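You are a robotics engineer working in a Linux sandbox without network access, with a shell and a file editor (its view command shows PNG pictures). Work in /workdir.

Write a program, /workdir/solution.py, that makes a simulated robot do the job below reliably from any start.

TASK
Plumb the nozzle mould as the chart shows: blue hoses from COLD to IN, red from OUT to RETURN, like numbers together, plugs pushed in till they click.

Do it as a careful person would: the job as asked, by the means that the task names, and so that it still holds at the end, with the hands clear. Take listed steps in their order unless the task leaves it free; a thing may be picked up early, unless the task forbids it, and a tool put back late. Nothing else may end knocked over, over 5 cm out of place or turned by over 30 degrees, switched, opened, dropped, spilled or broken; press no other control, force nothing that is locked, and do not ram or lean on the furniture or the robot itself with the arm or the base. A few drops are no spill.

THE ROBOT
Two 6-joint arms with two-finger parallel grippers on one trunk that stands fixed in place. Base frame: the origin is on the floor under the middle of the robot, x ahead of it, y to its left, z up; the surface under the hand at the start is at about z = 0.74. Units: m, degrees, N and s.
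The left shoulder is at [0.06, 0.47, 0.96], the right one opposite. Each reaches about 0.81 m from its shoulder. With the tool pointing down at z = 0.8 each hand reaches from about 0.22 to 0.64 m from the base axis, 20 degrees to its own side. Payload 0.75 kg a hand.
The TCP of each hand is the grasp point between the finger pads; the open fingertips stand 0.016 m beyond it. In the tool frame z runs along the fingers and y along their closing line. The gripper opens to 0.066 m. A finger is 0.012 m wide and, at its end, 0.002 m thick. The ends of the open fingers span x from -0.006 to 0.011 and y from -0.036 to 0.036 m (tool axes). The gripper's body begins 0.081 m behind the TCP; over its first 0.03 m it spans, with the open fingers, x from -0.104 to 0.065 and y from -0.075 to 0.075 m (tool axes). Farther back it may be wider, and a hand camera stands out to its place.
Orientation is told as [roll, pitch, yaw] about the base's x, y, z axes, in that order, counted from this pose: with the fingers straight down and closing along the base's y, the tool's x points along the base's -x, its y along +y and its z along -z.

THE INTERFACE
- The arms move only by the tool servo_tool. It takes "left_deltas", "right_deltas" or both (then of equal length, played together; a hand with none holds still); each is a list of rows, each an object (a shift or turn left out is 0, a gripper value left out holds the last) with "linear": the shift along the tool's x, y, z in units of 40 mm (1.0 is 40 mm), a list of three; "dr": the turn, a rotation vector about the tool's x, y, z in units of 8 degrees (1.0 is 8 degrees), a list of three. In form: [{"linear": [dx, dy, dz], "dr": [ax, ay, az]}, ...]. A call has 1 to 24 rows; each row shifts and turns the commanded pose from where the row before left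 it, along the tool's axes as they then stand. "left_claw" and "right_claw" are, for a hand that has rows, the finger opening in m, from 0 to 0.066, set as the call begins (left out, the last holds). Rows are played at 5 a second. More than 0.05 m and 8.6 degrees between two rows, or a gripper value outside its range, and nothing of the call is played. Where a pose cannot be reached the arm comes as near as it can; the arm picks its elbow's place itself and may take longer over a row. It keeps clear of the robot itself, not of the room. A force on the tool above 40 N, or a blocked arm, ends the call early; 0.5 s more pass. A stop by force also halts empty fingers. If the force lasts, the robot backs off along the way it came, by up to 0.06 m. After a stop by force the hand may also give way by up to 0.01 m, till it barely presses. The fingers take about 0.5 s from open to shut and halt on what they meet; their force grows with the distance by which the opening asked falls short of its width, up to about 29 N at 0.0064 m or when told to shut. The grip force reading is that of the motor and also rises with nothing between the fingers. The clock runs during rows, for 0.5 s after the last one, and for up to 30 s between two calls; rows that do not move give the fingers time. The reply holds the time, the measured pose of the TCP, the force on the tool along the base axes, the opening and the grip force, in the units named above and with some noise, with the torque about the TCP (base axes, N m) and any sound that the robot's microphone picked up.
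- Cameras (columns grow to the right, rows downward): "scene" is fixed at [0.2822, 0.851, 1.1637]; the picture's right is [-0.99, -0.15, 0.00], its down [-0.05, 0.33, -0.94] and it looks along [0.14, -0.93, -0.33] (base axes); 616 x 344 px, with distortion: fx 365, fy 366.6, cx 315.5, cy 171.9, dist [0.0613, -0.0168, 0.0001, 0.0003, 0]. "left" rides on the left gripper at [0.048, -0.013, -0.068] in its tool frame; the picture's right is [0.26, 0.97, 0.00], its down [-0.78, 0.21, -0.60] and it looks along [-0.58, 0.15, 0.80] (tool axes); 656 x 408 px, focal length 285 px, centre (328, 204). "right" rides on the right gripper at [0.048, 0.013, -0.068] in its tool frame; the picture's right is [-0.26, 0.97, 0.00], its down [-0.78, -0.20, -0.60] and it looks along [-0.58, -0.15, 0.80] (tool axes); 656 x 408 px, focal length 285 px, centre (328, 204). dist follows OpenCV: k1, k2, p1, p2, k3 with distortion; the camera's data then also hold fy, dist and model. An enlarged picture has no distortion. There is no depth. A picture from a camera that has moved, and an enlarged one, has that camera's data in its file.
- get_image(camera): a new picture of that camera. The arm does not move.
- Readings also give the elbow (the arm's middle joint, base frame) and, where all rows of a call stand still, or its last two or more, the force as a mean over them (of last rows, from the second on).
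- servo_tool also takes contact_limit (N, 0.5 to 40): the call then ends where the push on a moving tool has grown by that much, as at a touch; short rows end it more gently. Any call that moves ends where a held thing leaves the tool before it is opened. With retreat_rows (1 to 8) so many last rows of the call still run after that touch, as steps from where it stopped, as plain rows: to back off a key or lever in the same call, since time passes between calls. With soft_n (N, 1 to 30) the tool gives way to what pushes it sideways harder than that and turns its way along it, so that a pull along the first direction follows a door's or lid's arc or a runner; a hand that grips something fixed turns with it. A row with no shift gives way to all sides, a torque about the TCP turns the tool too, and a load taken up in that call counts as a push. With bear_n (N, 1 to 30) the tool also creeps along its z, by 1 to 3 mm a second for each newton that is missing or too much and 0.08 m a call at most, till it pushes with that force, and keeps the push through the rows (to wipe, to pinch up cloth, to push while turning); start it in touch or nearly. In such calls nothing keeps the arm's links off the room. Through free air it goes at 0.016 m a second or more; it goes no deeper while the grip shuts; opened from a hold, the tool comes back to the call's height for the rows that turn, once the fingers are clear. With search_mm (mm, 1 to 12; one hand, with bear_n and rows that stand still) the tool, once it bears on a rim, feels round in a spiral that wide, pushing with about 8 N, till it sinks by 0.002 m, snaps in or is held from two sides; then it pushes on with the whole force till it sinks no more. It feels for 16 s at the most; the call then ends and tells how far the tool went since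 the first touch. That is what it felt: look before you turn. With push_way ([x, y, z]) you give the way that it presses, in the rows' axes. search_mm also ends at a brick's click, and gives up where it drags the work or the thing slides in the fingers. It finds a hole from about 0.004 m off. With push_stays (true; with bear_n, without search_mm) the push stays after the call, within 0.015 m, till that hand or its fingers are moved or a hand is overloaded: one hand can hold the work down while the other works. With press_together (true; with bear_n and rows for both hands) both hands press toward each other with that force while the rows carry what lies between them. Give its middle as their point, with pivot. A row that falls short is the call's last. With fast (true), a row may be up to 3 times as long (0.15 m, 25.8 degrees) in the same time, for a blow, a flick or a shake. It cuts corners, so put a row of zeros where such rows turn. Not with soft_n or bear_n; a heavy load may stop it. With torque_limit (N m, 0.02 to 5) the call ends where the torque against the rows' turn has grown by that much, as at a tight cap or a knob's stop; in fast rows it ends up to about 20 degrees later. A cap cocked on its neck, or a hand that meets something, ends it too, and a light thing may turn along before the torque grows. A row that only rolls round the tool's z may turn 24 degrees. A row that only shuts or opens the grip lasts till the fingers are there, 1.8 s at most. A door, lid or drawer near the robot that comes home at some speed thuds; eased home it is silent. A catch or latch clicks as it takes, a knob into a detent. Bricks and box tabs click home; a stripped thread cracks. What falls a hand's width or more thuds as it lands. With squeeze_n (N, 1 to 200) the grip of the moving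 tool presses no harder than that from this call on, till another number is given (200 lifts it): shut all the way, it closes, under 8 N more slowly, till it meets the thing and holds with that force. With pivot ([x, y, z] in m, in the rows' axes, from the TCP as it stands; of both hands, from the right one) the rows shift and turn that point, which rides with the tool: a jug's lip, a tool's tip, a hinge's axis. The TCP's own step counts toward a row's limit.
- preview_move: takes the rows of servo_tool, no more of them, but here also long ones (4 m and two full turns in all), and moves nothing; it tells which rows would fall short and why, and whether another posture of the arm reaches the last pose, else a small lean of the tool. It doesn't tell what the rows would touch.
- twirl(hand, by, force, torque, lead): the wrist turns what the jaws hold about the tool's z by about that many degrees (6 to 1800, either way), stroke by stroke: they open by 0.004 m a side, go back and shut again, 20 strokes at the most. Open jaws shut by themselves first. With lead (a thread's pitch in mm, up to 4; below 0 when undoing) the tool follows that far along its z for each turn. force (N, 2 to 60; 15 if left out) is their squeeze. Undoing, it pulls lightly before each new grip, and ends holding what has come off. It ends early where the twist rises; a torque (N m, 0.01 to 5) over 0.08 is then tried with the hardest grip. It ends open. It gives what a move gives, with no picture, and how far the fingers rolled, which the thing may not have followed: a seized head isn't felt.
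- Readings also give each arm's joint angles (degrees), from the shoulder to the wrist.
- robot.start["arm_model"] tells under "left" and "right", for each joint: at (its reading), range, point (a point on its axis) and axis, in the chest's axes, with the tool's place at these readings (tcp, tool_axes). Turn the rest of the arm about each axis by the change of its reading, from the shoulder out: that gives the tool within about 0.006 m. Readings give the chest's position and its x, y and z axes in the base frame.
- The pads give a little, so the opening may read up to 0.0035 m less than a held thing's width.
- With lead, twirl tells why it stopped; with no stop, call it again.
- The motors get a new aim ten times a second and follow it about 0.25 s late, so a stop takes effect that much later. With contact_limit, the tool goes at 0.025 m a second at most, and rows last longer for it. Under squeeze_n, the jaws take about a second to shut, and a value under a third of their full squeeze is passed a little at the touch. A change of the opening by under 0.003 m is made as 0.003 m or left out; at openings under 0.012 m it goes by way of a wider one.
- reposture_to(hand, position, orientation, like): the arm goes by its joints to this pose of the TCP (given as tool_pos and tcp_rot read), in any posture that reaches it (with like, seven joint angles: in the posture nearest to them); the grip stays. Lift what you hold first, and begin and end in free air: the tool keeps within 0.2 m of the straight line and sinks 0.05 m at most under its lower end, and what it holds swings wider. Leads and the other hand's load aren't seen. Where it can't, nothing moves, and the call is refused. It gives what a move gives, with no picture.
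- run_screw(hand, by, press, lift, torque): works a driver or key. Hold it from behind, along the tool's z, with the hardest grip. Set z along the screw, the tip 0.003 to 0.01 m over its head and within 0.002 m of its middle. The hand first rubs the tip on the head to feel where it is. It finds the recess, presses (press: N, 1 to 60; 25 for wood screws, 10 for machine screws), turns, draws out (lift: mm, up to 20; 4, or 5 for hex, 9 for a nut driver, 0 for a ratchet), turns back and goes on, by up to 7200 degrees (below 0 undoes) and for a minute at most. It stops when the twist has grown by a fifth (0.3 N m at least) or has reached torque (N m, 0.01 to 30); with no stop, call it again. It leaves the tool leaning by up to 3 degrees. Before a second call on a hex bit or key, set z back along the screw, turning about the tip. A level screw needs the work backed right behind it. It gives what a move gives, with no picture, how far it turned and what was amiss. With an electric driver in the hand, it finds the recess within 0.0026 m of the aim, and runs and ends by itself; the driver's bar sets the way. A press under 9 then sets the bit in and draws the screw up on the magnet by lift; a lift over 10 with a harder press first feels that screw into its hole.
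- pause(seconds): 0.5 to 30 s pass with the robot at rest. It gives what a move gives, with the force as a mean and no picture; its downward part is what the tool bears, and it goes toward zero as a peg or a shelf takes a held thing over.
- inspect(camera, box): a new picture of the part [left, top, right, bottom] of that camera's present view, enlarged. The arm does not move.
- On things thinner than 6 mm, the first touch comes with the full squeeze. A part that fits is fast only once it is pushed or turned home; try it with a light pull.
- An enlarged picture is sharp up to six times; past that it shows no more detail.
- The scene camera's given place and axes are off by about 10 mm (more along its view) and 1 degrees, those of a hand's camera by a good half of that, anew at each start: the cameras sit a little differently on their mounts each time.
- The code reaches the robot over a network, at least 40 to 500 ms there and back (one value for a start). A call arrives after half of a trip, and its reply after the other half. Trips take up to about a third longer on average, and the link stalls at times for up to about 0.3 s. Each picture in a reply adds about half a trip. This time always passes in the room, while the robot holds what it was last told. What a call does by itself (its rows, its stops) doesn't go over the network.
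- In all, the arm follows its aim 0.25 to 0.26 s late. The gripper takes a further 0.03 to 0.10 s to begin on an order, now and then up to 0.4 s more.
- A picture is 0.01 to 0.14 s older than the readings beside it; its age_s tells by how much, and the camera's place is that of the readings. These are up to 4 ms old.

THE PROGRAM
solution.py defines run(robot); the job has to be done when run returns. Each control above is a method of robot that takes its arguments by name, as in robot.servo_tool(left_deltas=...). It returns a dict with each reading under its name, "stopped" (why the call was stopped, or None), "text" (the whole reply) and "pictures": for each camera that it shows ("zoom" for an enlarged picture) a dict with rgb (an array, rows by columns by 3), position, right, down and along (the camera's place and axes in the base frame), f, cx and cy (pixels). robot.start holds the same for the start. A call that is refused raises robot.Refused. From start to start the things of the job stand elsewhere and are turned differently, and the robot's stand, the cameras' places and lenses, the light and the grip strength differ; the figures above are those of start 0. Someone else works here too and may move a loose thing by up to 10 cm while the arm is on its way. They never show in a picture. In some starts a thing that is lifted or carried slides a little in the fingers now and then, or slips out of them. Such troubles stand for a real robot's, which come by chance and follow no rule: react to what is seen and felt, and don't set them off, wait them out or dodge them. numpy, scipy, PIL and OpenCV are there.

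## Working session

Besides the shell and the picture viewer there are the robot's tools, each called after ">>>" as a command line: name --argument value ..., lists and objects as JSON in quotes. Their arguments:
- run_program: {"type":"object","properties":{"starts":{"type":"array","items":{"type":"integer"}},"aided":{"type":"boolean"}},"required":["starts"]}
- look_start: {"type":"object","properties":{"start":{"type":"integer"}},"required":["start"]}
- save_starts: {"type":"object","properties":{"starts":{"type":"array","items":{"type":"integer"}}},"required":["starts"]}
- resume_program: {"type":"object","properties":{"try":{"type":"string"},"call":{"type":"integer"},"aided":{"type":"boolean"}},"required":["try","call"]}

Start 0 reads:
time_s: 0.0
left_tool_pos: [0.2685, 0.1066, 1.0729]
left_tcp_rot: [0.7, 0.5, -0.2]
left_ft_force: [0.6, 0.7, 0.1]
left_torque: [0.01, 0.01, 0.0]
left_grip_width: 0.0661
left_gripper_force: 0.1
left_joint angles: [60.1, 12.6, 0.0, 71.1, 0.1, 97.2, 59.9]
left_elbow: [0.1219, 0.3629, 1.2401]
right_tool_pos: [0.2646, -0.1158, 1.0805]
right_tcp_rot: [-0.8, 0.4, 0.2]
right_ft_force: [-1.0, 0.0, -0.7]
right_torque: [0.04, 0.0, -0.01]
right_grip_width: 0.0661
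right_gripper_force: 0.1
right_joint angles: [60.0, 10.7, 0.0, 72.3, -0.1, 97.8, 59.7]
right_elbow: [0.1169, -0.371, 1.2439]
chest position: [-0.0, -0.0, 0.9601]
chest axes: [[1.0, 0.0, 0.0], [0.0, 1.0, 0.0], [0.0, 0.0, 1.0]]
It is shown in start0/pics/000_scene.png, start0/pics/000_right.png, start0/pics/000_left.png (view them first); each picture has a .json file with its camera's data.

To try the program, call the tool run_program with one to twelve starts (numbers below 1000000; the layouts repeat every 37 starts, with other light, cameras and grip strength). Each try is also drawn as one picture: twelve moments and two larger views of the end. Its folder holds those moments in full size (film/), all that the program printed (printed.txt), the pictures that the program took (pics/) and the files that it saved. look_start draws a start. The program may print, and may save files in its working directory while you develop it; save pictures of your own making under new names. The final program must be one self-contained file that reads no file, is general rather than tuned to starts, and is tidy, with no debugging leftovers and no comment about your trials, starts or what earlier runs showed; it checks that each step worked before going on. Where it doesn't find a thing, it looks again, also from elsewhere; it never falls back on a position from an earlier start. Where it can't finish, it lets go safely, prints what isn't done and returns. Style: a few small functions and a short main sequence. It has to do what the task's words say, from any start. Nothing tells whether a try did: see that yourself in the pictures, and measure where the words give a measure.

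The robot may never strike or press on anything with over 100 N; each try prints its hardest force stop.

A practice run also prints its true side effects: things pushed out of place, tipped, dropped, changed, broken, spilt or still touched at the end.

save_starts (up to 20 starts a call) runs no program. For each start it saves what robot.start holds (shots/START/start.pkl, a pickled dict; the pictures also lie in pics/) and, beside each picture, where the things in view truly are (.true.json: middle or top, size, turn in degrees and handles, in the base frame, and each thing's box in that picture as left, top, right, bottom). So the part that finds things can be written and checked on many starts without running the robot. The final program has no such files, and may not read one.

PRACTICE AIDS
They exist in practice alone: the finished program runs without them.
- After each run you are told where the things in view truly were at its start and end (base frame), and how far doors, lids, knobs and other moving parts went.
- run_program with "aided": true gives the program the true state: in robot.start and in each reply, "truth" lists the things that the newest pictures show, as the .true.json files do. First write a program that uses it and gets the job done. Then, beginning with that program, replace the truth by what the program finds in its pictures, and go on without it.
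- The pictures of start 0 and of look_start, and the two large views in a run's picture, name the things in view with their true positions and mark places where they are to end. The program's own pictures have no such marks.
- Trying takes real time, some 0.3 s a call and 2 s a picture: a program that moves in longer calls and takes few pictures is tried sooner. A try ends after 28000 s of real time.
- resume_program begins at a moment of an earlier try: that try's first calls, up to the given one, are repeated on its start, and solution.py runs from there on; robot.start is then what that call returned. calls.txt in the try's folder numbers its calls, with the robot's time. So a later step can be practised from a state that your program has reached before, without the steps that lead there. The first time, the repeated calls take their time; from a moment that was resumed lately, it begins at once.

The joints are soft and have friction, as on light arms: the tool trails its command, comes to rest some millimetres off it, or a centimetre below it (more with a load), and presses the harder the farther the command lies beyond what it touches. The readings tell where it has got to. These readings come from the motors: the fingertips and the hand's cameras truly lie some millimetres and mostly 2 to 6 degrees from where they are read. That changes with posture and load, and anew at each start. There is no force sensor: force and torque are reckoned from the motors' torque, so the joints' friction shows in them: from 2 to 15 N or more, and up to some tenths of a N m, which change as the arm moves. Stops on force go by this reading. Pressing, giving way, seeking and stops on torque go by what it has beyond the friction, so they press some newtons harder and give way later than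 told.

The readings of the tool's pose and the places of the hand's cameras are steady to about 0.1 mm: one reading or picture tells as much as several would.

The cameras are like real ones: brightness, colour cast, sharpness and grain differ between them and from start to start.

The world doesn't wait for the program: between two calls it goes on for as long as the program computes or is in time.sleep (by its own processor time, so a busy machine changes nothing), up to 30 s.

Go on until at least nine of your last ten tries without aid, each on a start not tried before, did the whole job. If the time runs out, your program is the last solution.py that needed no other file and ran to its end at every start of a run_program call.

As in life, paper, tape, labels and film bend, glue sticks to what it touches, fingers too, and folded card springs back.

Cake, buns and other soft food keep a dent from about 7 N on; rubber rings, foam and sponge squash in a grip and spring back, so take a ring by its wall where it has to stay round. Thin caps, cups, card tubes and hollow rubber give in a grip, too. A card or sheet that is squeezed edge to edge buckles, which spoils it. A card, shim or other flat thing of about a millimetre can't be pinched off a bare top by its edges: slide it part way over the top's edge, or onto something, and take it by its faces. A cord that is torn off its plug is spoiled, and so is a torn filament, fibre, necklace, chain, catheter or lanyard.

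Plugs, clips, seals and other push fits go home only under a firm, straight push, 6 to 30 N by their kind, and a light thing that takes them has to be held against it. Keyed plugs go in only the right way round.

```bash
cd /workdir; ls -laR . | head -50; cat start0/pics/*.json; nproc; free -g; python3 -c "import cv2, scipy, numpy; print(cv2.__version__, scipy.__version__, numpy.__version__)"
```

```text
.:
total 16
drwxr-xr-x  4 agent agent 4096 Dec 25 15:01 .
drwxr-xr-x 22 root  root  4096 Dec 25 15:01 ..
drwxr-xr-x  2 agent agent 4096 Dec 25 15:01 pics
drwxr-xr-x  3 agent agent 4096 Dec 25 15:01 start0

./pics:
total 8
drwxr-xr-x 2 agent agent 4096 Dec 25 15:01 .
drwxr-xr-x 4 agent agent 4096 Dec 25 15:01 ..

./start0:
total 12
drwxr-xr-x 3 agent agent 4096 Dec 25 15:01 .
drwxr-xr-x 4 agent agent 4096 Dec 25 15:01 ..
drwxr-xr-x 2 agent agent 4096 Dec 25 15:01 pics

./start0/pics:
total 1140
drwxr-xr-x 2 agent agent   4096 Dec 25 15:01 .
drwxr-xr-x 3 agent agent   4096 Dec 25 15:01 ..
-rw-r--r-- 1 agent agent    198 Jan  1  1970 000_left.json
-rw-r--r-- 1 agent agent 445282 Jan  1  1970 000_left.png
-rw-r--r-- 1 agent agent    199 Jan  1  1970 000_right.json
-rw-r--r-- 1 agent agent 348421 Jan  1  1970 000_right.png
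-rw-r--r-- 1 agent agent    276 Jan  1  1970 000_scene.json
-rw-r--r-- 1 agent agent 344670 Jan  1  1970 000_scene.png
{"position": [0.2206, 0.0934, 1.1417], "right": [-0.2531, 0.9674, 0.0144], "down": [0.7807, 0.1954, 0.5936], "along": [0.5714, 0.1615, -0.8047], "f": 284.6, "cx": 328.0, "cy": 204.0, "age_s": 0.042}{"position": [0.2166, -0.102, 1.148], "right": [0.2516, 0.9677, -0.0149], "down": [0.7798, -0.1935, 0.5953], "along": [0.5732, -0.1614, -0.8034], "f": 284.6, "cx": 328.0, "cy": 204.0, "age_s": 0.015}{"position": [0.2822, 0.851, 1.1637], "right": [-0.9885, -0.1509, 0.0], "down": [-0.0497, 0.3256, -0.9442], "along": [0.1425, -0.9334, -0.3294], "f": 365.0, "cx": 315.5, "cy": 171.9, "fy": 366.6, "dist": [0.0613, -0.0168, 0.0001, 0.0003, 0], "model": "radial", "age_s": 0.039}2
               total        used        free      shared  buff/cache   available
Mem:               3           0           3           0           0           3
Swap:              0           0           0
4.12.0 1.16.1 2.3.5
```

View /workdir/start0/pics/000_scene.png

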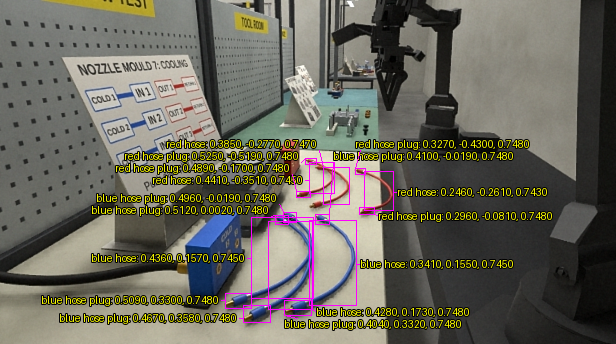

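View /workdir/start0/pics/000_right.png

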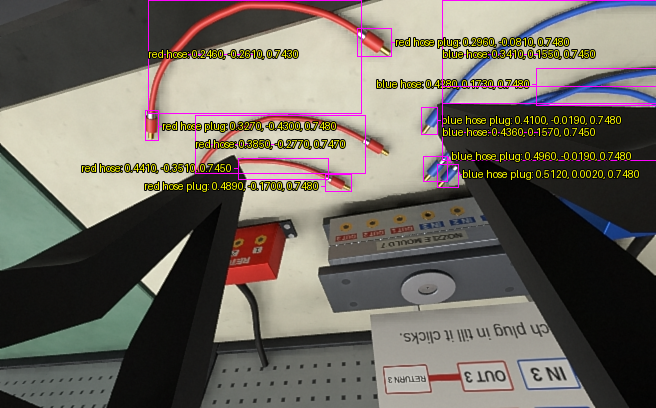

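View /workdir/start0/pics/000_left.png

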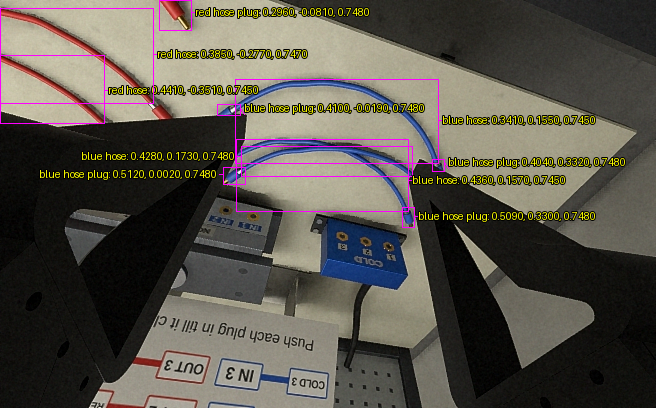

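>>> save_starts --starts '[0,1,2,3,4,5,6,7,8,9,10,11,12,13,14,15,16,17,18,19]'

```text
shots/0: start.pkl, pics/000_scene.true.json, pics/000_right.true.json, pics/000_left.true.json
shots/1: start.pkl, pics/000_scene.true.json, pics/000_right.true.json, pics/000_left.true.json
shots/2: start.pkl, pics/000_scene.true.json, pics/000_right.true.json, pics/000_left.true.json
shots/3: start.pkl, pics/000_scene.true.json, pics/000_right.true.json, pics/000_left.true.json
shots/4: start.pkl, pics/000_scene.true.json, pics/000_right.true.json, pics/000_left.true.json
shots/5: start.pkl, pics/000_scene.true.json, pics/000_right.true.json, pics/000_left.true.json
shots/6: start.pkl, pics/000_scene.true.json, pics/000_right.true.json, pics/000_left.true.json
shots/7: start.pkl, pics/000_scene.true.json, pics/000_right.true.json, pics/000_left.true.json
shots/8: start.pkl, pics/000_scene.true.json, pics/000_right.true.json, pics/000_left.true.json
shots/9: start.pkl, pics/000_scene.true.json, pics/000_right.true.json, pics/000_left.true.json
shots/10: start.pkl, pics/000_scene.true.json, pics/000_right.true.json, pics/000_left.true.json
shots/11: start.pkl, pics/000_scene.true.json, pics/000_right.true.json, pics/000_left.true.json
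shots/12: start.pkl, pics/000_scene.true.json, pics/000_right.true.json, pics/000_left.true.json
shots/13: start.pkl, pics/000_scene.true.json, pics/000_right.true.json, pics/000_left.true.json
shots/14: start.pkl, pics/000_scene.true.json, pics/000_right.true.json, pics/000_left.true.json
shots/15: start.pkl, pics/000_scene.true.json, pics/000_right.true.json, pics/000_left.true.json
shots/16: start.pkl, pics/000_scene.true.json, pics/000_right.true.json, pics/000_left.true.json
shots/17: start.pkl, pics/000_scene.true.json, pics/000_right.true.json, pics/000_left.true.json
shots/18: start.pkl, pics/000_scene.true.json, pics/000_right.true.json, pics/000_left.true.json
shots/19: start.pkl, pics/000_scene.true.json, pics/000_right.true.json, pics/000_left.true.json
```

>>> look_start --start 1

```text
time_s: 0.0
left_tool_pos: [0.3302, 0.1252, 1.0334]
left_tcp_rot: [0.7, 0.5, -0.2]
left_ft_force: [-0.3, -0.3, 0.2]
left_torque: [0.03, 0.04, -0.01]
left_grip_width: 0.066
left_gripper_force: 0.1
left_joint angles: [51.9, 16.3, 0.0, 73.4, 0.0, 91.3, 51.7]
left_elbow: [0.1471, 0.3591, 1.2309]
right_tool_pos: [0.3249, -0.1361, 1.0578]
right_tcp_rot: [-0.6, 0.6, 0.2]
right_ft_force: [-0.5, -0.2, 0.0]
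right_torque: [-0.03, -0.01, 0.04]
right_grip_width: 0.066
right_gripper_force: 0.1
right_joint angles: [51.5, 14.0, 0.0, 72.1, 0.2, 94.8, 51.2]
right_elbow: [0.141, -0.368, 1.237]
chest position: [-0.0001, 0.0, 0.96]
chest axes: [[1.0, -0.0002, 0.0], [0.0002, 1.0, 0.0], [0.0, 0.0, 1.0]]
pictures: runs/002_start1/pics/000_scene.png, runs/002_start1/pics/000_right.png, runs/002_start1/pics/000_left.png
```

```bash
cd /workdir; ls -R shots/0; for f in shots/0/pics/*.true.json; do echo $f; cat $f; echo; done; python3 -c "
import pickle
d=pickle.load(open('shots/0/start.pkl','rb'))
for k,v in d.items():
    if k=='pictures':
        for c,p in v.items(): print(c,{a:(b if a!='rgb' else b.shape) for a,b in p.items()})
    else: print(k,v)
"
```

```text
shots/0:
pics
start.pkl

shots/0/pics:
000_left.json
000_left.png
000_left.true.json
000_right.json
000_right.png
000_right.true.json
000_scene.json
000_scene.png
000_scene.true.json
shots/0/pics/000_left.true.json
{"time_s": 0.0, "things": [{"name": "blue hose", "centre": [0.428, 0.173, 0.748], "corners": [[0.492, 0.018, 0.748], [0.45, 0.338, 0.748], [0.438, 0.323, 0.747], [0.492, 0.018, 0.748]], "top_z": 0.752, "box": [241, 146, 412, 176]}, {"name": "blue hose plug", "centre": [0.467, 0.358, 0.748], "size": [0.016, 0.016, 0.038], "yaw": -41.0, "tilt": 90, "foot_top_z": [0.739, 0.757]}, {"name": "blue hose plug", "centre": [0.512, 0.002, 0.748], "size": [0.016, 0.016, 0.038], "yaw": -129.0, "tilt": 90, "foot_top_z": [0.739, 0.757], "box": [223, 167, 245, 184]}, {"name": "blue hose", "centre": [0.341, 0.155, 0.745], "corners": [[0.39, -0.002, 0.748], [0.384, 0.315, 0.748], [0.377, 0.308, 0.747], [0.376, 0.011, 0.747]], "top_z": 0.748, "box": [235, 79, 438, 163]}, {"name": "blue hose plug", "centre": [0.404, 0.332, 0.748], "size":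 [0.016, 0.016, 0.038], "yaw": -48.0, "tilt": 90, "foot_top_z": [0.74, 0.756], "box": [432, 159, 444, 171]}, {"name": "blue hose plug", "centre": [0.41, -0.019, 0.748], "size": [0.016, 0.016, 0.038], "yaw": -130.0, "tilt": 90, "foot_top_z": [0.74, 0.756], "box": [217, 104, 240, 115]}, {"name": "blue hose", "centre": [0.436, 0.157, 0.745], "corners": [[0.489, 0.313, 0.748], [0.482, 0.307, 0.747], [0.462, 0.011, 0.747], [0.476, -0.002, 0.748]], "top_z": 0.748, "box": [236, 139, 408, 211]}, {"name": "blue hose plug", "centre": [0.509, 0.33, 0.748], "size": [0.016, 0.016, 0.038], "yaw": -50.0, "tilt": 90, "foot_top_z": [0.74, 0.756], "box": [402, 207, 414, 227]}, {"name": "blue hose plug", "centre": [0.496, -0.019, 0.748], "size": [0.016, 0.016, 0.038], "yaw": -131.0, "tilt": 90, "foot_top_z": [0.74, 0.756]}, {"name": "red hose", "centre": [0.246, -0.261, 0.743], "corners": [[0.306, -0.415, 0.748], [0.278, -0.1, 0.748], [0.265, -0.114, 0.747], [0.298, -0.409, 0.747]], "top_z": 0.748}, {"name": "red hose plug", "centre": [0.296, -0.081, 0.748], "size": [0.016, 0.016, 0.038], "yaw": -44.0, "tilt": 90, "foot_top_z": [0.74, 0.756], "box": [159, 0, 191, 30]}, {"name": "red hose plug", "centre": [0.327, -0.43, 0.748], "size": [0.016, 0.016, 0.038], "yaw": -126.0, "tilt": 90, "foot_top_z": [0.74, 0.756]}, {"name": "red hose", "centre": [0.441, -0.351, 0.745], "corners": [[0.503, -0.504, 0.748], [0.471, -0.189, 0.748], [0.458, -0.204, 0.747], [0.488, -0.493, 0.747]], "top_z": 0.748, "box": [0, 55, 104, 123]}, {"name": "red hose plug", "centre": [0.489, -0.17, 0.748], "size": [0.016, 0.016, 0.038], "yaw": -43.0, "tilt": 90, "foot_top_z": [0.74, 0.756]}, {"name": "red hose plug", "centre": [0.525, -0.519, 0.748], "size": [0.016, 0.016, 0.038], "yaw": -124.0, "tilt": 90, "foot_top_z":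 [0.74, 0.756]}, {"name": "red hose", "centre": [0.385, -0.277, 0.747], "corners": [[0.451, -0.425, 0.751], [0.418, -0.117, 0.748], [0.405, -0.132, 0.747], [0.42, -0.403, 0.751]], "top_z": 0.752, "box": [0, 8, 153, 103]}]}
shots/0/pics/000_right.true.json
{"time_s": 0.0, "things": [{"name": "blue hose", "centre": [0.428, 0.173, 0.748], "corners": [[0.492, 0.018, 0.748], [0.45, 0.338, 0.748], [0.438, 0.323, 0.747], [0.492, 0.018, 0.748]], "top_z": 0.752, "box": [536, 68, 656, 105]}, {"name": "blue hose plug", "centre": [0.467, 0.358, 0.748], "size": [0.016, 0.016, 0.038], "yaw": -41.0, "tilt": 90, "foot_top_z": [0.739, 0.757]}, {"name": "blue hose plug", "centre": [0.512, 0.002, 0.748], "size": [0.016, 0.016, 0.038], "yaw": -129.0, "tilt": 90, "foot_top_z": [0.739, 0.757], "box": [437, 164, 458, 187]}, {"name": "blue hose", "centre": [0.341, 0.155, 0.745], "corners": [[0.39, -0.002, 0.748], [0.384, 0.315, 0.748], [0.377, 0.308, 0.747], [0.376, 0.011, 0.747]], "top_z": 0.748, "box": [442, 0, 656, 103]}, {"name": "blue hose plug", "centre": [0.404, 0.332, 0.748], "size": [0.016, 0.016, 0.038], "yaw": -48.0, "tilt": 90, "foot_top_z": [0.74, 0.756]}, {"name": "blue hose plug", "centre": [0.41, -0.019, 0.748], "size": [0.016, 0.016, 0.038], "yaw": -130.0, "tilt": 90, "foot_top_z": [0.74, 0.756], "box": [421, 107, 437, 134]}, {"name": "blue hose", "centre": [0.436, 0.157, 0.745], "corners": [[0.489, 0.313, 0.748], [0.482, 0.307, 0.747], [0.462, 0.011, 0.747], [0.476, -0.002, 0.748]], "top_z": 0.748, "box": [442, 86, 656, 160]}, {"name": "blue hose plug", "centre": [0.509, 0.33, 0.748], "size": [0.016, 0.016, 0.038], "yaw": -50.0, "tilt": 90, "foot_top_z": [0.74, 0.756]}, {"name": "blue hose plug", "centre": [0.496, -0.019, 0.748], "size": [0.016, 0.016, 0.038], "yaw": -131.0, "tilt":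 90, "foot_top_z": [0.74, 0.756], "box": [423, 156, 447, 181]}, {"name": "red hose", "centre": [0.246, -0.261, 0.743], "corners": [[0.306, -0.415, 0.748], [0.278, -0.1, 0.748], [0.265, -0.114, 0.747], [0.298, -0.409, 0.747]], "top_z": 0.748, "box": [148, 0, 361, 113]}, {"name": "red hose plug", "centre": [0.296, -0.081, 0.748], "size": [0.016, 0.016, 0.038], "yaw": -44.0, "tilt": 90, "foot_top_z": [0.74, 0.756], "box": [357, 28, 391, 56]}, {"name": "red hose plug", "centre": [0.327, -0.43, 0.748], "size": [0.016, 0.016, 0.038], "yaw": -126.0, "tilt": 90, "foot_top_z": [0.74, 0.756], "box": [145, 110, 158, 140]}, {"name": "red hose", "centre": [0.441, -0.351, 0.745], "corners": [[0.503, -0.504, 0.748], [0.471, -0.189, 0.748], [0.458, -0.204, 0.747], [0.488, -0.493, 0.747]], "top_z": 0.748, "box": [238, 158, 328, 179]}, {"name": "red hose plug", "centre": [0.489, -0.17, 0.748], "size": [0.016, 0.016, 0.038], "yaw": -43.0, "tilt": 90, "foot_top_z": [0.74, 0.756], "box": [325, 174, 351, 191]}, {"name": "red hose plug", "centre": [0.525, -0.519, 0.748], "size": [0.016, 0.016, 0.038], "yaw": -124.0, "tilt": 90, "foot_top_z": [0.74, 0.756]}, {"name": "red hose", "centre": [0.385, -0.277, 0.747], "corners": [[0.451, -0.425, 0.751], [0.418, -0.117, 0.748], [0.405, -0.132, 0.747], [0.42, -0.403, 0.751]], "top_z": 0.752, "box": [195, 115, 365, 173]}]}
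shots/0/pics/000_scene.true.json
{"time_s": 0.0, "things": [{"name": "blue hose", "centre": [0.428, 0.173, 0.748], "corners": [[0.492, 0.018, 0.748], [0.45, 0.338, 0.748], [0.438, 0.323, 0.747], [0.492, 0.018, 0.748]], "top_z": 0.752, "box": [268, 221, 312, 309]}, {"name": "blue hose plug", "centre": [0.467, 0.358, 0.748], "size": [0.016, 0.016, 0.038], "yaw": -41.0, "tilt": 90, "foot_top_z": [0.739, 0.757], "box": [243, 305, 270, 322]}, {"name": "blue hose plug", "centre": [0.512, 0.002, 0.748], "size": [0.016, 0.016, 0.038], "yaw": -129.0, "tilt": 90, "foot_top_z": [0.739, 0.757], "box": [275, 215, 288, 224]}, {"name": "blue hose", "centre": [0.341, 0.155, 0.745], "corners": [[0.39, -0.002, 0.748], [0.384, 0.315, 0.748], [0.377, 0.308, 0.747], [0.376, 0.011, 0.747]], "top_z": 0.748, "box": [309, 220, 356, 305]}, {"name": "blue hose plug", "centre": [0.404, 0.332, 0.748], "size": [0.016, 0.016, 0.038], "yaw": -48.0, "tilt": 90, "foot_top_z": [0.74, 0.756], "box": [284, 300, 311, 315]}, {"name": "blue hose plug", "centre": [0.41, -0.019, 0.748], "size": [0.016, 0.016, 0.038], "yaw": -130.0, "tilt": 90, "foot_top_z": [0.74, 0.756], "box": [315, 214, 329, 224]}, {"name": "blue hose", "centre": [0.436, 0.157, 0.745], "corners": [[0.489, 0.313, 0.748], [0.482, 0.307, 0.747], [0.462, 0.011, 0.747], [0.476, -0.002, 0.748]], "top_z": 0.748, "box": [251, 217, 313, 298]}, {"name": "blue hose plug", "centre": [0.509, 0.33, 0.748], "size": [0.016, 0.016, 0.038], "yaw": -50.0, "tilt": 90, "foot_top_z": [0.74, 0.756], "box": [225, 293, 251, 308]}, {"name": "blue hose plug", "centre": [0.496, -0.019, 0.748], "size": [0.016, 0.016, 0.038], "yaw": -131.0, "tilt": 90, "foot_top_z": [0.74, 0.756], "box": [283, 212, 296, 222]}, {"name": "red hose", "centre": [0.246, -0.261, 0.743], "corners":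 [[0.306, -0.415, 0.748], [0.278, -0.1, 0.748], [0.265, -0.114, 0.747], [0.298, -0.409, 0.747]], "top_z": 0.748, "box": [364, 171, 393, 210]}, {"name": "red hose plug", "centre": [0.296, -0.081, 0.748], "size": [0.016, 0.016, 0.038], "yaw": -44.0, "tilt": 90, "foot_top_z": [0.74, 0.756], "box": [359, 207, 374, 214]}, {"name": "red hose plug", "centre": [0.327, -0.43, 0.748], "size": [0.016, 0.016, 0.038], "yaw": -126.0, "tilt": 90, "foot_top_z": [0.74, 0.756], "box": [355, 168, 365, 174]}, {"name": "red hose", "centre": [0.441, -0.351, 0.745], "corners": [[0.503, -0.504, 0.748], [0.471, -0.189, 0.748], [0.458, -0.204, 0.747], [0.488, -0.493, 0.747]], "top_z": 0.748, "box": [309, 162, 334, 193]}, {"name": "red hose plug", "centre": [0.489, -0.17, 0.748], "size": [0.016, 0.016, 0.038], "yaw": -43.0, "tilt": 90, "foot_top_z": [0.74, 0.756], "box": [296, 191, 310, 197]}, {"name": "red hose plug", "centre": [0.525, -0.519, 0.748], "size": [0.016, 0.016, 0.038], "yaw": -124.0, "tilt": 90, "foot_top_z": [0.74, 0.756], "box": [305, 158, 316, 164]}, {"name": "red hose", "centre": [0.385, -0.277, 0.747], "corners": [[0.451, -0.425, 0.751], [0.418, -0.117, 0.748], [0.405, -0.132, 0.747], [0.42, -0.403, 0.751]], "top_z": 0.752, "box": [323, 167, 349, 204]}]}
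stopped None
text time_s: 0.0
left_tool_pos: [0.2685, 0.1066, 1.0729]
left_tcp_rot: [0.7, 0.5, -0.2]
left_ft_force: [0.6, 0.7, 0.1]
left_torque: [0.01, 0.01, 0.0]
left_grip_width: 0.0661
left_gripper_force: 0.1
left_joint angles: [60.1, 12.6, 0.0, 71.1, 0.1, 97.2, 59.9]
left_elbow: [0.1219, 0.3629, 1.2401]
right_tool_pos: [0.2646, -0.1158, 1.0805]
right_tcp_rot: [-0.8, 0.4, 0.2]
right_ft_force: [-1.0, 0.0, -0.7]
right_torque: [0.04, 0.0, -0.01]
right_grip_width: 0.0661
right_gripper_force: 0.1
right_joint angles: [60.0, 10.7, 0.0, 72.3, -0.1, 97.8, 59.7]
right_elbow: [0.1169, -0.371, 1.2439]
chest position: [-0.0, -0.0, 0.9601]
chest axes: [[1.0, 0.0, 0.0], [0.0, 1.0, 0.0], [0.0, 0.0, 1.0]]
time_s 0.0
left_tool_pos [0.2685, 0.1066, 1.0729]
left_tcp_rot [0.7, 0.5, -0.2]
left_ft_force [0.6, 0.7, 0.1]
left_torque [0.01, 0.01, 0.0]
left_grip_width 0.0661
left_gripper_force 0.1
left_joint angles [60.1, 12.6, 0.0, 71.1, 0.1, 97.2, 59.9]
left_elbow [0.1219, 0.3629, 1.2401]
right_tool_pos [0.2646, -0.1158, 1.0805]
right_tcp_rot [-0.8, 0.4, 0.2]
right_ft_force [-1.0, 0.0, -0.7]
right_torque [0.04, 0.0, -0.01]
right_grip_width 0.0661
right_gripper_force 0.1
right_joint angles [60.0, 10.7, 0.0, 72.3, -0.1, 97.8, 59.7]
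right_elbow [0.1169, -0.371, 1.2439]
chest position [-0.0, -0.0, 0.9601]
chest axes [[1.0, 0.0, 0.0], [0.0, 1.0, 0.0], [0.0, 0.0, 1.0]]
scene {'position': array([0.2822, 0.851 , 1.1637]), 'right': array([-0.9885, -0.1509,  0.    ]), 'down': array([-0.0497,  0.3256, -0.9442]), 'along': array([ 0.1425, -0.9334, -0.3294]), 'f': 365.0, 'cx': 315.5, 'cy': 171.9, 'fy': 366.6, 'dist': array([ 0.0613, -0.0168,  0.0001,  0.0003,  0.    ]), 'model': 'radial', 'age_s': 0.039, 'rgb': (344, 616, 3)}
right {'position': array([ 0.2166, -0.102 ,  1.148 ]), 'right': array([ 0.2516,  0.9677, -0.0149]), 'down': array([ 0.7798, -0.1935,  0.5953]), 'along': array([ 0.5732, -0.1614, -0.8034]), 'f': 284.6, 'cx': 328.0, 'cy': 204.0, 'age_s': 0.015, 'rgb': (408, 656, 3)}
left {'position': array([0.2206, 0.0934, 1.1417]), 'right': array([-0.2531,  0.9674,  0.0144]), 'down': array([0.7807, 0.1954, 0.5936]), 'along': array([ 0.5714,  0.1615, -0.8047]), 'f': 284.6, 'cx': 328.0, 'cy': 204.0, 'age_s': 0.042, 'rgb': (408, 656, 3)}
arm_model {'left': {'at': [60.11, 12.65, 0.0, 71.07, 0.09, 97.18, 59.9], 'range': [[-175.0, 175.0], [-104.0, 70.0], [0.0, 0.0], [2.0, 178.0], [-175.0, 175.0], [-105.0, 126.0], [-175.0, 175.0]], 'point': [[0.06, 0.47, -0.0481], [0.06, 0.47, 0.0], [0.06, 0.47, 0.0], [0.1217, 0.3627, 0.2797], [0.2208, 0.1903, 0.3015], [0.2703, 0.1041, 0.3125], [0.2693, 0.1055, 0.2077]], 'axis': [[0.0, 0.0, -1.0], [0.867, 0.4983, 0.0], [0.0, 0.0, 0.0], [0.867, 0.4983, 0.0], [-0.4953, 0.8618, -0.1093], [0.8671, 0.4982, -0.0016], [0.0093, -0.0129, 0.9999]], 'slides': [False, False, False, False, False, False, False], 'tcp': [0.2685, 0.1067, 0.1128], 'tool_axes': [[-1.0, 0.003, 0.0085], [0.0031, 0.9999, 0.0129], [-0.0085, 0.0129, -0.9999]]}, 'right': {'at': [60.03, 10.73, 0.0, 72.31, -0.05, 97.84, 59.73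], 'range': [[-175.0, 175.0], [-104.0, 70.0], [0.0, 0.0], [2.0, 178.0], [-175.0, 175.0], [-105.0, 126.0], [-175.0, 175.0]], 'point': [[0.06, -0.47, -0.048], [0.06, -0.47, 0.0], [0.06, -0.47, 0.0], [0.1171, -0.3709, 0.2837], [0.2163, -0.1989, 0.3079], [0.2659, -0.1129, 0.32], [0.2651, -0.1144, 0.2153]], 'axis': [[0.0, 0.0, 1.0], [-0.8663, 0.4995, 0.0], [0.0, 0.0, 0.0], [-0.8663, 0.4995, 0.0], [0.4958, 0.8599, 0.1212], [-0.8663, 0.4996, -0.0009], [-0.0069, -0.0138, -0.9999]], 'slides': [False, False, False, False, False, False, False], 'tcp': [0.2646, -0.1157, 0.1203], 'tool_axes': [[-1.0, -0.0043, 0.0062], [-0.0044, 0.9999, -0.0138], [-0.0061, -0.0138, -0.9999]]}}
```

>>> save_starts --starts '[20,21,22,23,24,25,26,27,28,29,30,31,32,33,34,35,36]'

```text
shots/20: start.pkl, pics/000_scene.true.json, pics/000_right.true.json, pics/000_left.true.json
shots/21: start.pkl, pics/000_scene.true.json, pics/000_right.true.json, pics/000_left.true.json
shots/22: start.pkl, pics/000_scene.true.json, pics/000_right.true.json, pics/000_left.true.json
shots/23: start.pkl, pics/000_scene.true.json, pics/000_right.true.json, pics/000_left.true.json
shots/24: start.pkl, pics/000_scene.true.json, pics/000_right.true.json, pics/000_left.true.json
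shots/25: start.pkl, pics/000_scene.true.json, pics/000_right.true.json, pics/000_left.true.json
shots/26: start.pkl, pics/000_scene.true.json, pics/000_right.true.json, pics/000_left.true.json
shots/27: start.pkl, pics/000_scene.true.json, pics/000_right.true.json, pics/000_left.true.json
shots/28: start.pkl, pics/000_scene.true.json, pics/000_right.true.json, pics/000_left.true.json
shots/29: start.pkl, pics/000_scene.true.json, pics/000_right.true.json, pics/000_left.true.json
shots/30: start.pkl, pics/000_scene.true.json, pics/000_right.true.json, pics/000_left.true.json
shots/31: start.pkl, pics/000_scene.true.json, pics/000_right.true.json, pics/000_left.true.json
shots/32: start.pkl, pics/000_scene.true.json, pics/000_right.true.json, pics/000_left.true.json
shots/33: start.pkl, pics/000_scene.true.json, pics/000_right.true.json, pics/000_left.true.json
shots/34: start.pkl, pics/000_scene.true.json, pics/000_right.true.json, pics/000_left.true.json
shots/35: start.pkl, pics/000_scene.true.json, pics/000_right.true.json, pics/000_left.true.json
shots/36: start.pkl, pics/000_scene.true.json, pics/000_right.true.json, pics/000_left.true.json
```

```bash
cd /workdir; mkdir -p dev view; cat > dev/mont.py <<'EOF'
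import pickle, numpy as np, cv2, sys
def load(s): return pickle.load(open(f'/workdir/shots/{s}/start.pkl','rb'))
if __name__=='__main__':
    ss=[int(a) for a in sys.argv[2:]]
    rows=[]
    for s in ss:
        d=load(s); p=d['pictures']
        sc=cv2.resize(p['scene']['rgb'],(656,408))
        l=p['left']['rgb'][::-1,::-1]; r=p['right']['rgb'][::-1,::-1]
        row=np.hstack([l,r,sc]).copy()
        cv2.putText(row,str(s),(5,25),0,0.9,(255,255,0),2)
        rows.append(row)
    cv2.imwrite(sys.argv[1],np.vstack(rows)[...,::-1])
EOF
python3 dev/mont.py view/a.png 0 1 2; python3 dev/mont.py view/b.png 3 4 5;  python3 dev/mont.py view/c.png 6 7 8
```

```text
(no output)
```

View /workdir/view/a.png

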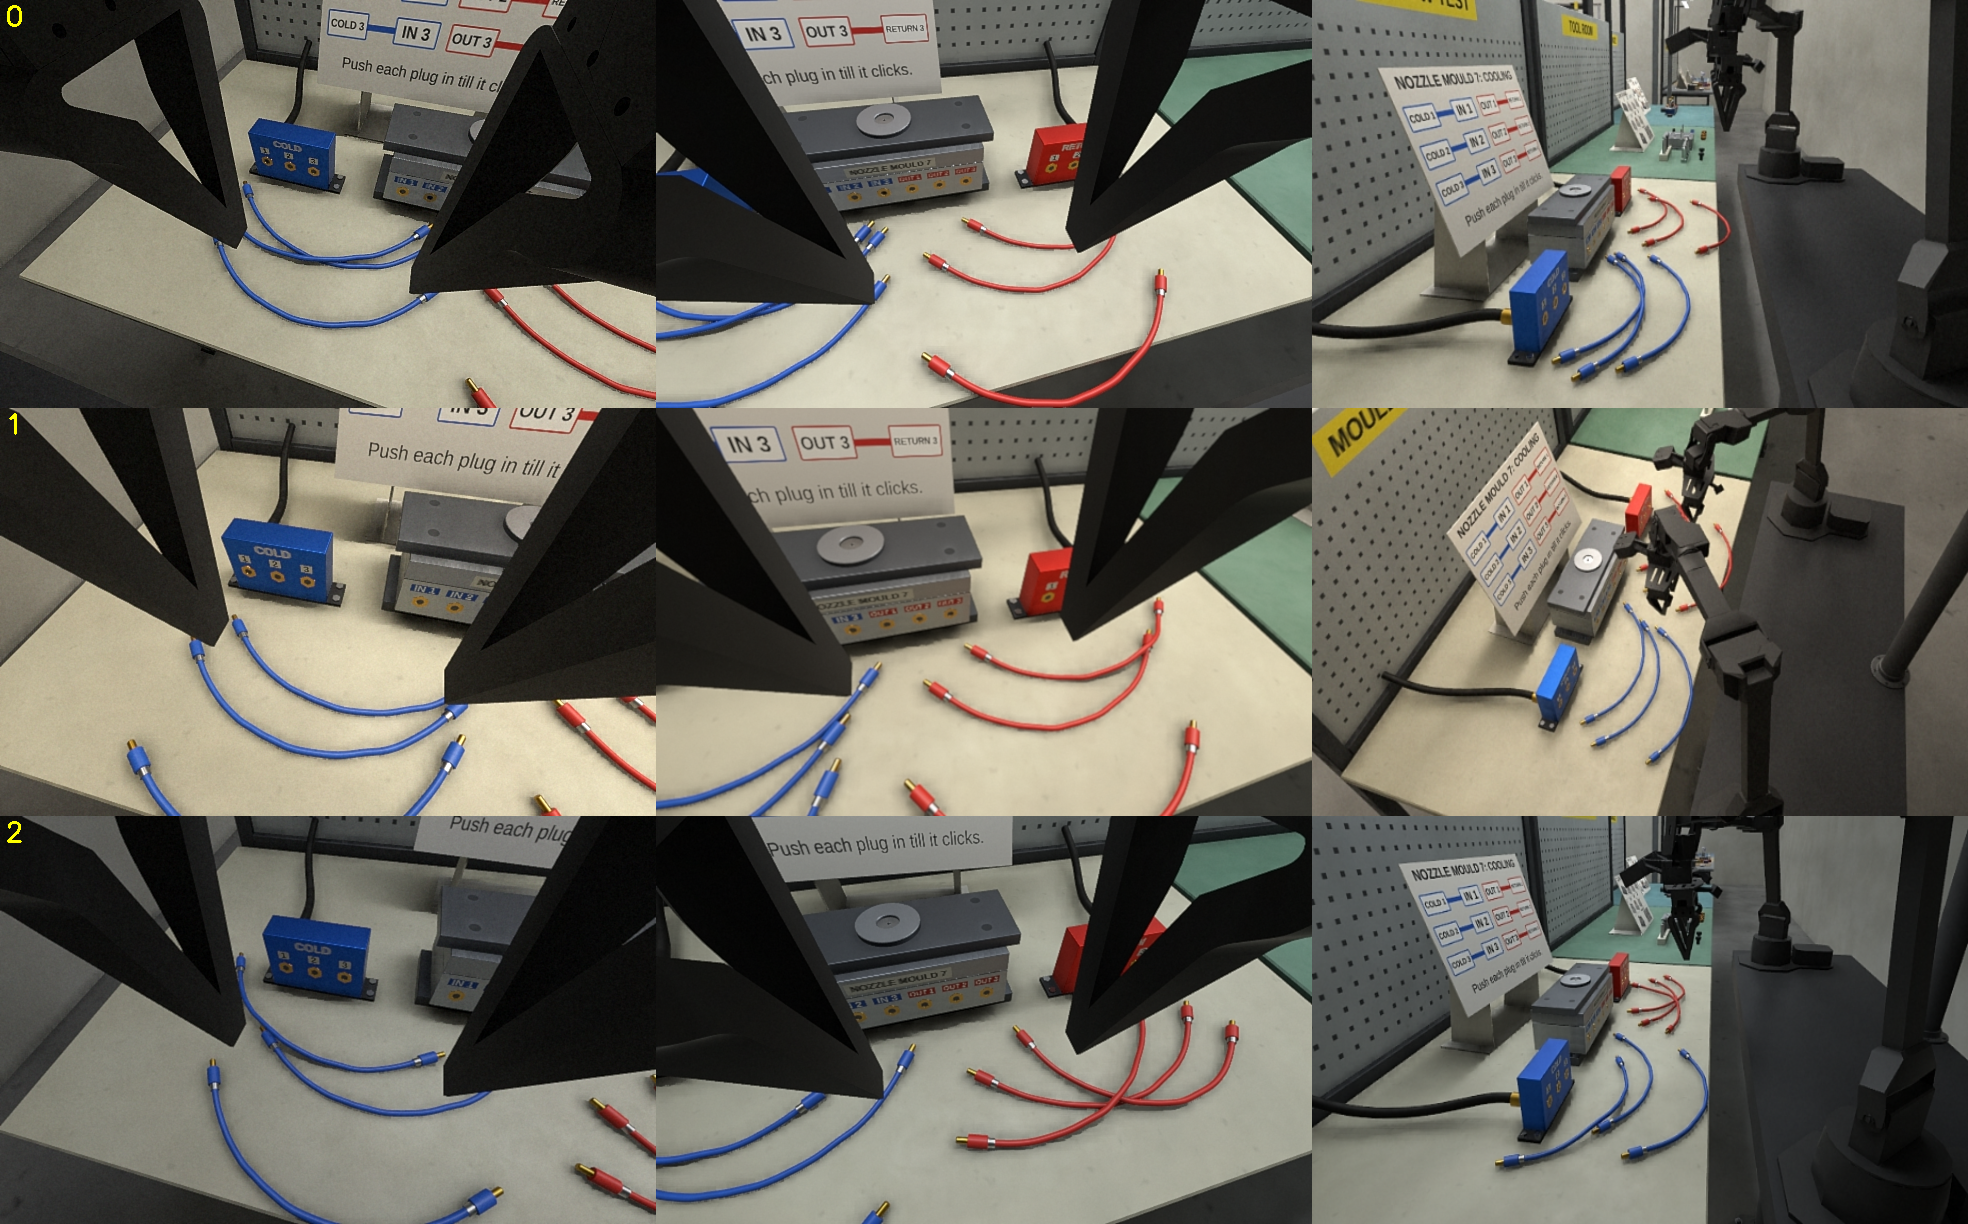

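View /workdir/view/b.png

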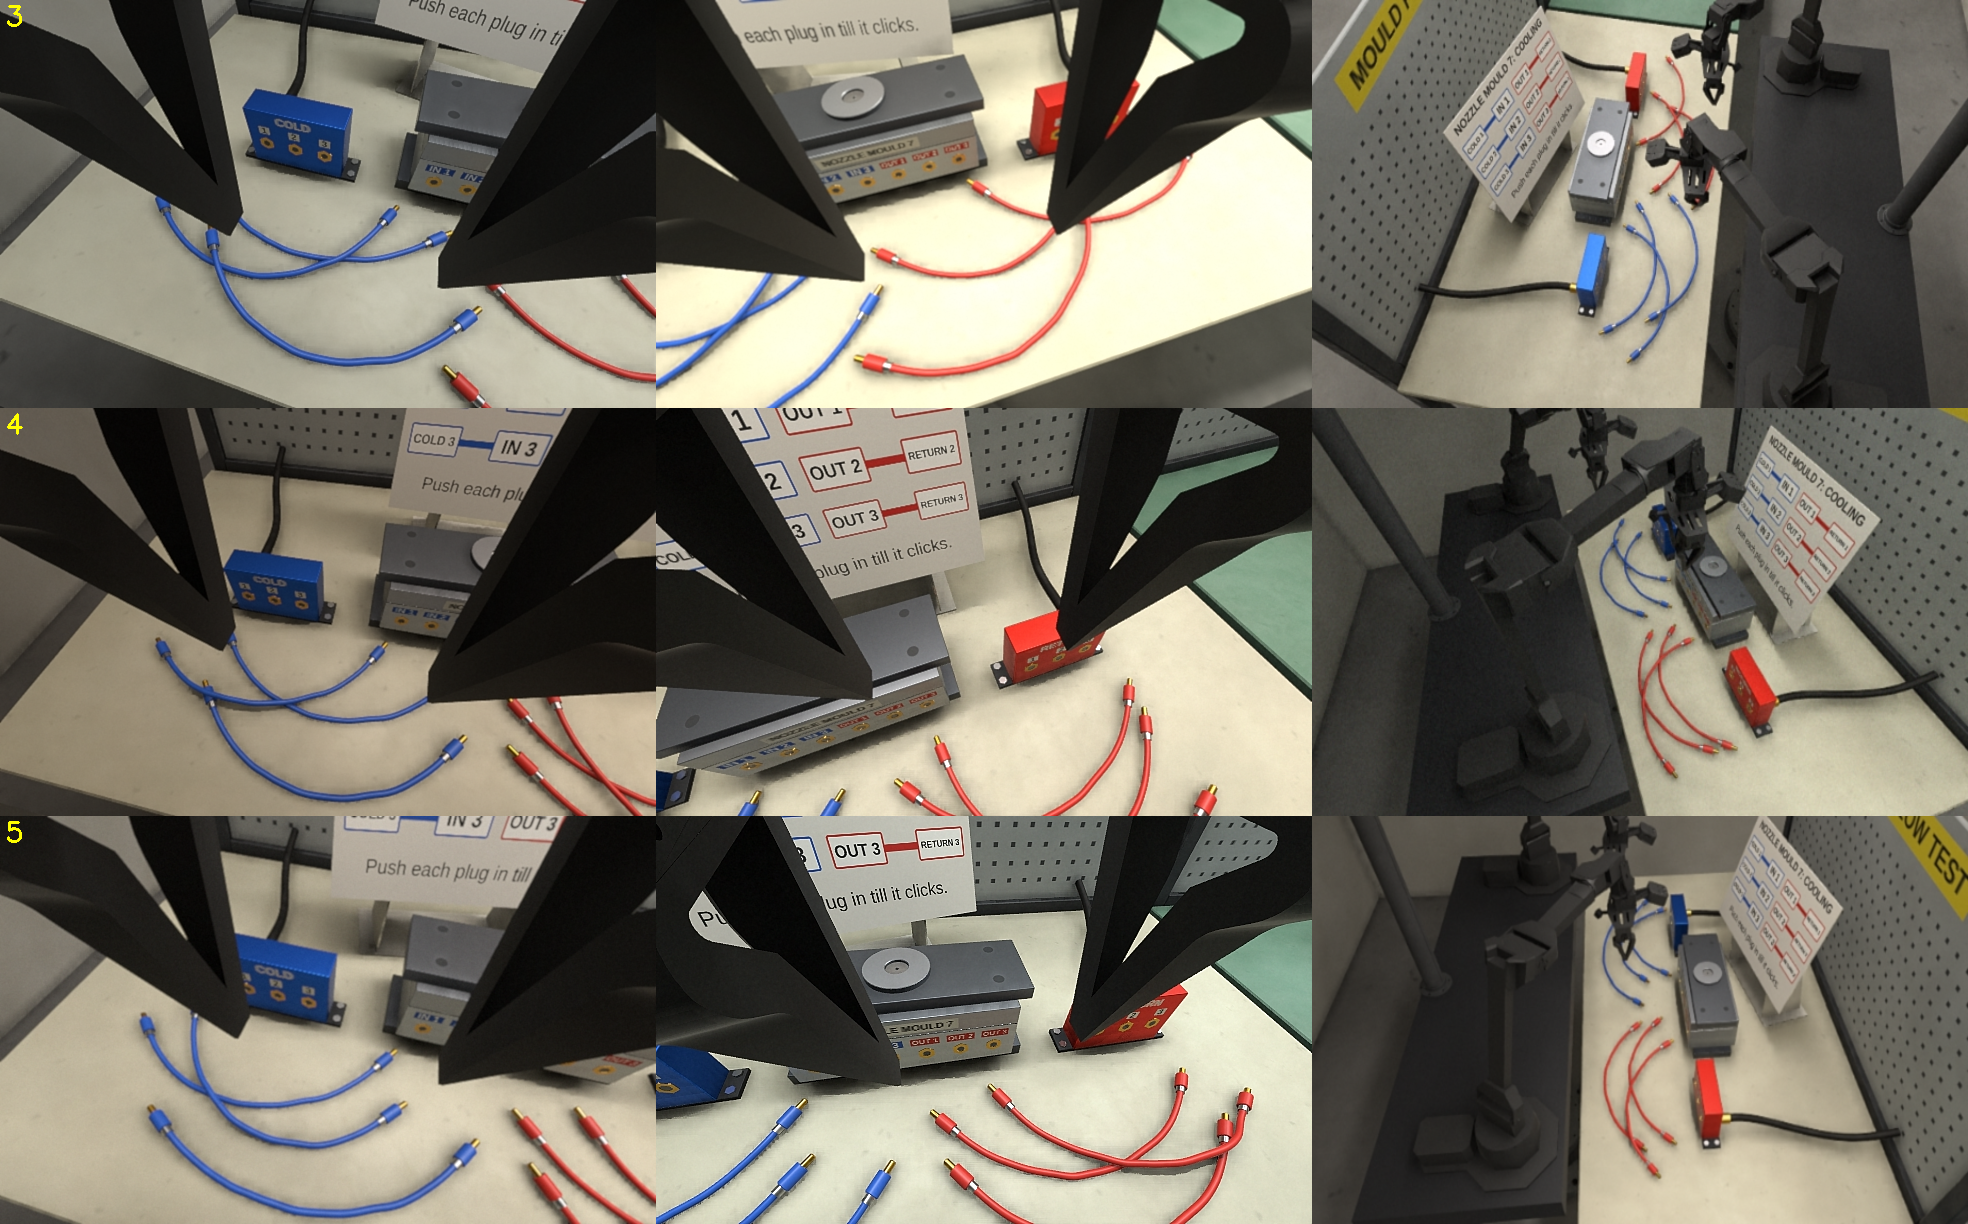

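```bash
cd /workdir; cat > dev/layouts.py <<'EOF'
import json, numpy as np, cv2, pickle
tiles=[]
for s in range(37):
    things={}
    for c in ['scene','left','right']:
        for t in json.load(open(f'shots/{s}/pics/000_{c}.true.json'))['things']:
            things[(t['name'],tuple(t['centre']))]=t
    im=np.full((200,400,3),255,np.uint8)
    P=lambda p:(int(200-p[1]*330),int(200-(p[0]-0.15)*330))
    n=0
    for (nm,_),t in things.items():
        col=(255,0,0) if 'blue' in nm else (0,0,255)
        if 'plug' in nm:
            n+=1
            a=np.radians(t['yaw']+90); c=np.array(t['centre'][:2]); d=np.array([np.cos(a),np.sin(a)])*0.019
            cv2.line(im,P(c-d),P(c+d),col,4)
        elif 'hose' in nm:
            a,b,m=[np.array(x[:2]) for x in (t['corners'][0],t['corners'][1],t['centre'])]
            cv2.polylines(im,[np.array([P(a),P(m),P(b)])],False,col,1)
        else: print(s,t)
    cv2.putText(im,f'{s} n={n}',(2,15),0,0.5,(0,0,0),1)
    cv2.rectangle(im,(0,0),(399,199),(0,0,0))
    tiles.append(im)
    pl=np.array([t['centre'] for (nm,_),t in things.items() if 'plug' in nm])
    print(s,len(pl),pl.min(0),pl.max(0))
while len(tiles)%5: tiles.append(tiles[0]*0)
cv2.imwrite('view/lay.png',np.vstack([np.hstack(tiles[i:i+5]) for i in range(0,len(tiles),5)]))
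ims=[]
for s in range(37):
    d=pickle.load(open(f'shots/{s}/start.pkl','rb'))
    im=cv2.resize(d['pictures']['scene']['rgb'],(400,224)).copy(); cv2.putText(im,str(s),(5,20),0,0.7,(255,255,0),2); ims.append(im)
while len(ims)%5: ims.append(ims[0]*0)
cv2.imwrite('view/scenes.png',np.vstack([np.hstack(ims[i:i+5]) for i in range(0,len(ims),5)])[...,::-1])
EOF
python3 dev/layouts.py
```

```text
0 10 [ 0.296 -0.519  0.748] [0.525 0.358 0.748]
1 10 [ 0.297 -0.551  0.748] [0.523 0.34  0.748]
2 10 [ 0.318 -0.527  0.748] [0.586 0.402 0.748]
3 10 [ 0.325 -0.539  0.748] [0.523 0.425 0.748]
4 10 [ 0.281 -0.57   0.748] [0.464 0.322 0.748]
5 10 [ 0.314 -0.515  0.748] [0.479 0.436 0.748]
6 10 [ 0.316 -0.52   0.748] [0.606 0.401 0.748]
7 10 [ 0.289 -0.519  0.748] [0.472 0.392 0.748]
8 10 [ 0.385 -0.483  0.748] [0.525 0.423 0.748]
9 10 [ 0.299 -0.642  0.748] [0.585 0.29  0.748]
10 10 [ 0.288 -0.625  0.748] [0.518 0.296 0.758]
11 10 [ 0.296 -0.543  0.748] [0.524 0.356 0.748]
12 10 [ 0.301 -0.517  0.748] [0.518 0.448 0.748]
13 10 [ 0.292 -0.57   0.748] [0.431 0.338 0.748]
14 10 [ 0.417 -0.575  0.748] [0.517 0.355 0.748]
15 10 [ 0.344 -0.459  0.748] [0.448 0.533 0.748]
16 10 [ 0.276 -0.348  0.748] [0.463 0.442 0.748]
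17 10 [ 0.292 -0.661  0.748] [0.524 0.318 0.748]
18 10 [ 0.275 -0.416  0.748] [0.458 0.355 0.748]
19 10 [ 0.281 -0.576  0.748] [0.468 0.347 0.748]
20 10 [ 0.29  -0.485  0.748] [0.478 0.389 0.748]
21 10 [ 0.311 -0.651  0.748] [0.509 0.315 0.748]
22 10 [ 0.262 -0.607  0.748] [0.478 0.292 0.748]
23 10 [ 0.398 -0.545  0.748] [0.558 0.412 0.748]
24 10 [ 0.295 -0.471  0.748] [0.486 0.404 0.748]
25 10 [ 0.319 -0.511  0.748] [0.513 0.392 0.748]
26 10 [ 0.258 -0.571  0.748] [0.481 0.362 0.748]
27 10 [ 0.304 -0.581  0.748] [0.519 0.318 0.748]
28 10 [ 0.295 -0.415  0.748] [0.532 0.496 0.749]
29 10 [ 0.378 -0.509  0.748] [0.52  0.386 0.748]
30 10 [ 0.334 -0.593  0.748] [0.514 0.298 0.748]
31 10 [ 0.332 -0.476  0.748] [0.516 0.358 0.748]
32 10 [ 0.36  -0.522  0.748] [0.523 0.396 0.748]
33 10 [ 0.271 -0.482  0.748] [0.497 0.493 0.748]
34 10 [ 0.265 -0.52   0.748] [0.452 0.455 0.748]
35 10 [ 0.36  -0.486  0.748] [0.508 0.439 0.748]
36 10 [ 0.313 -0.454  0.748] [0.513 0.395 0.748]
```

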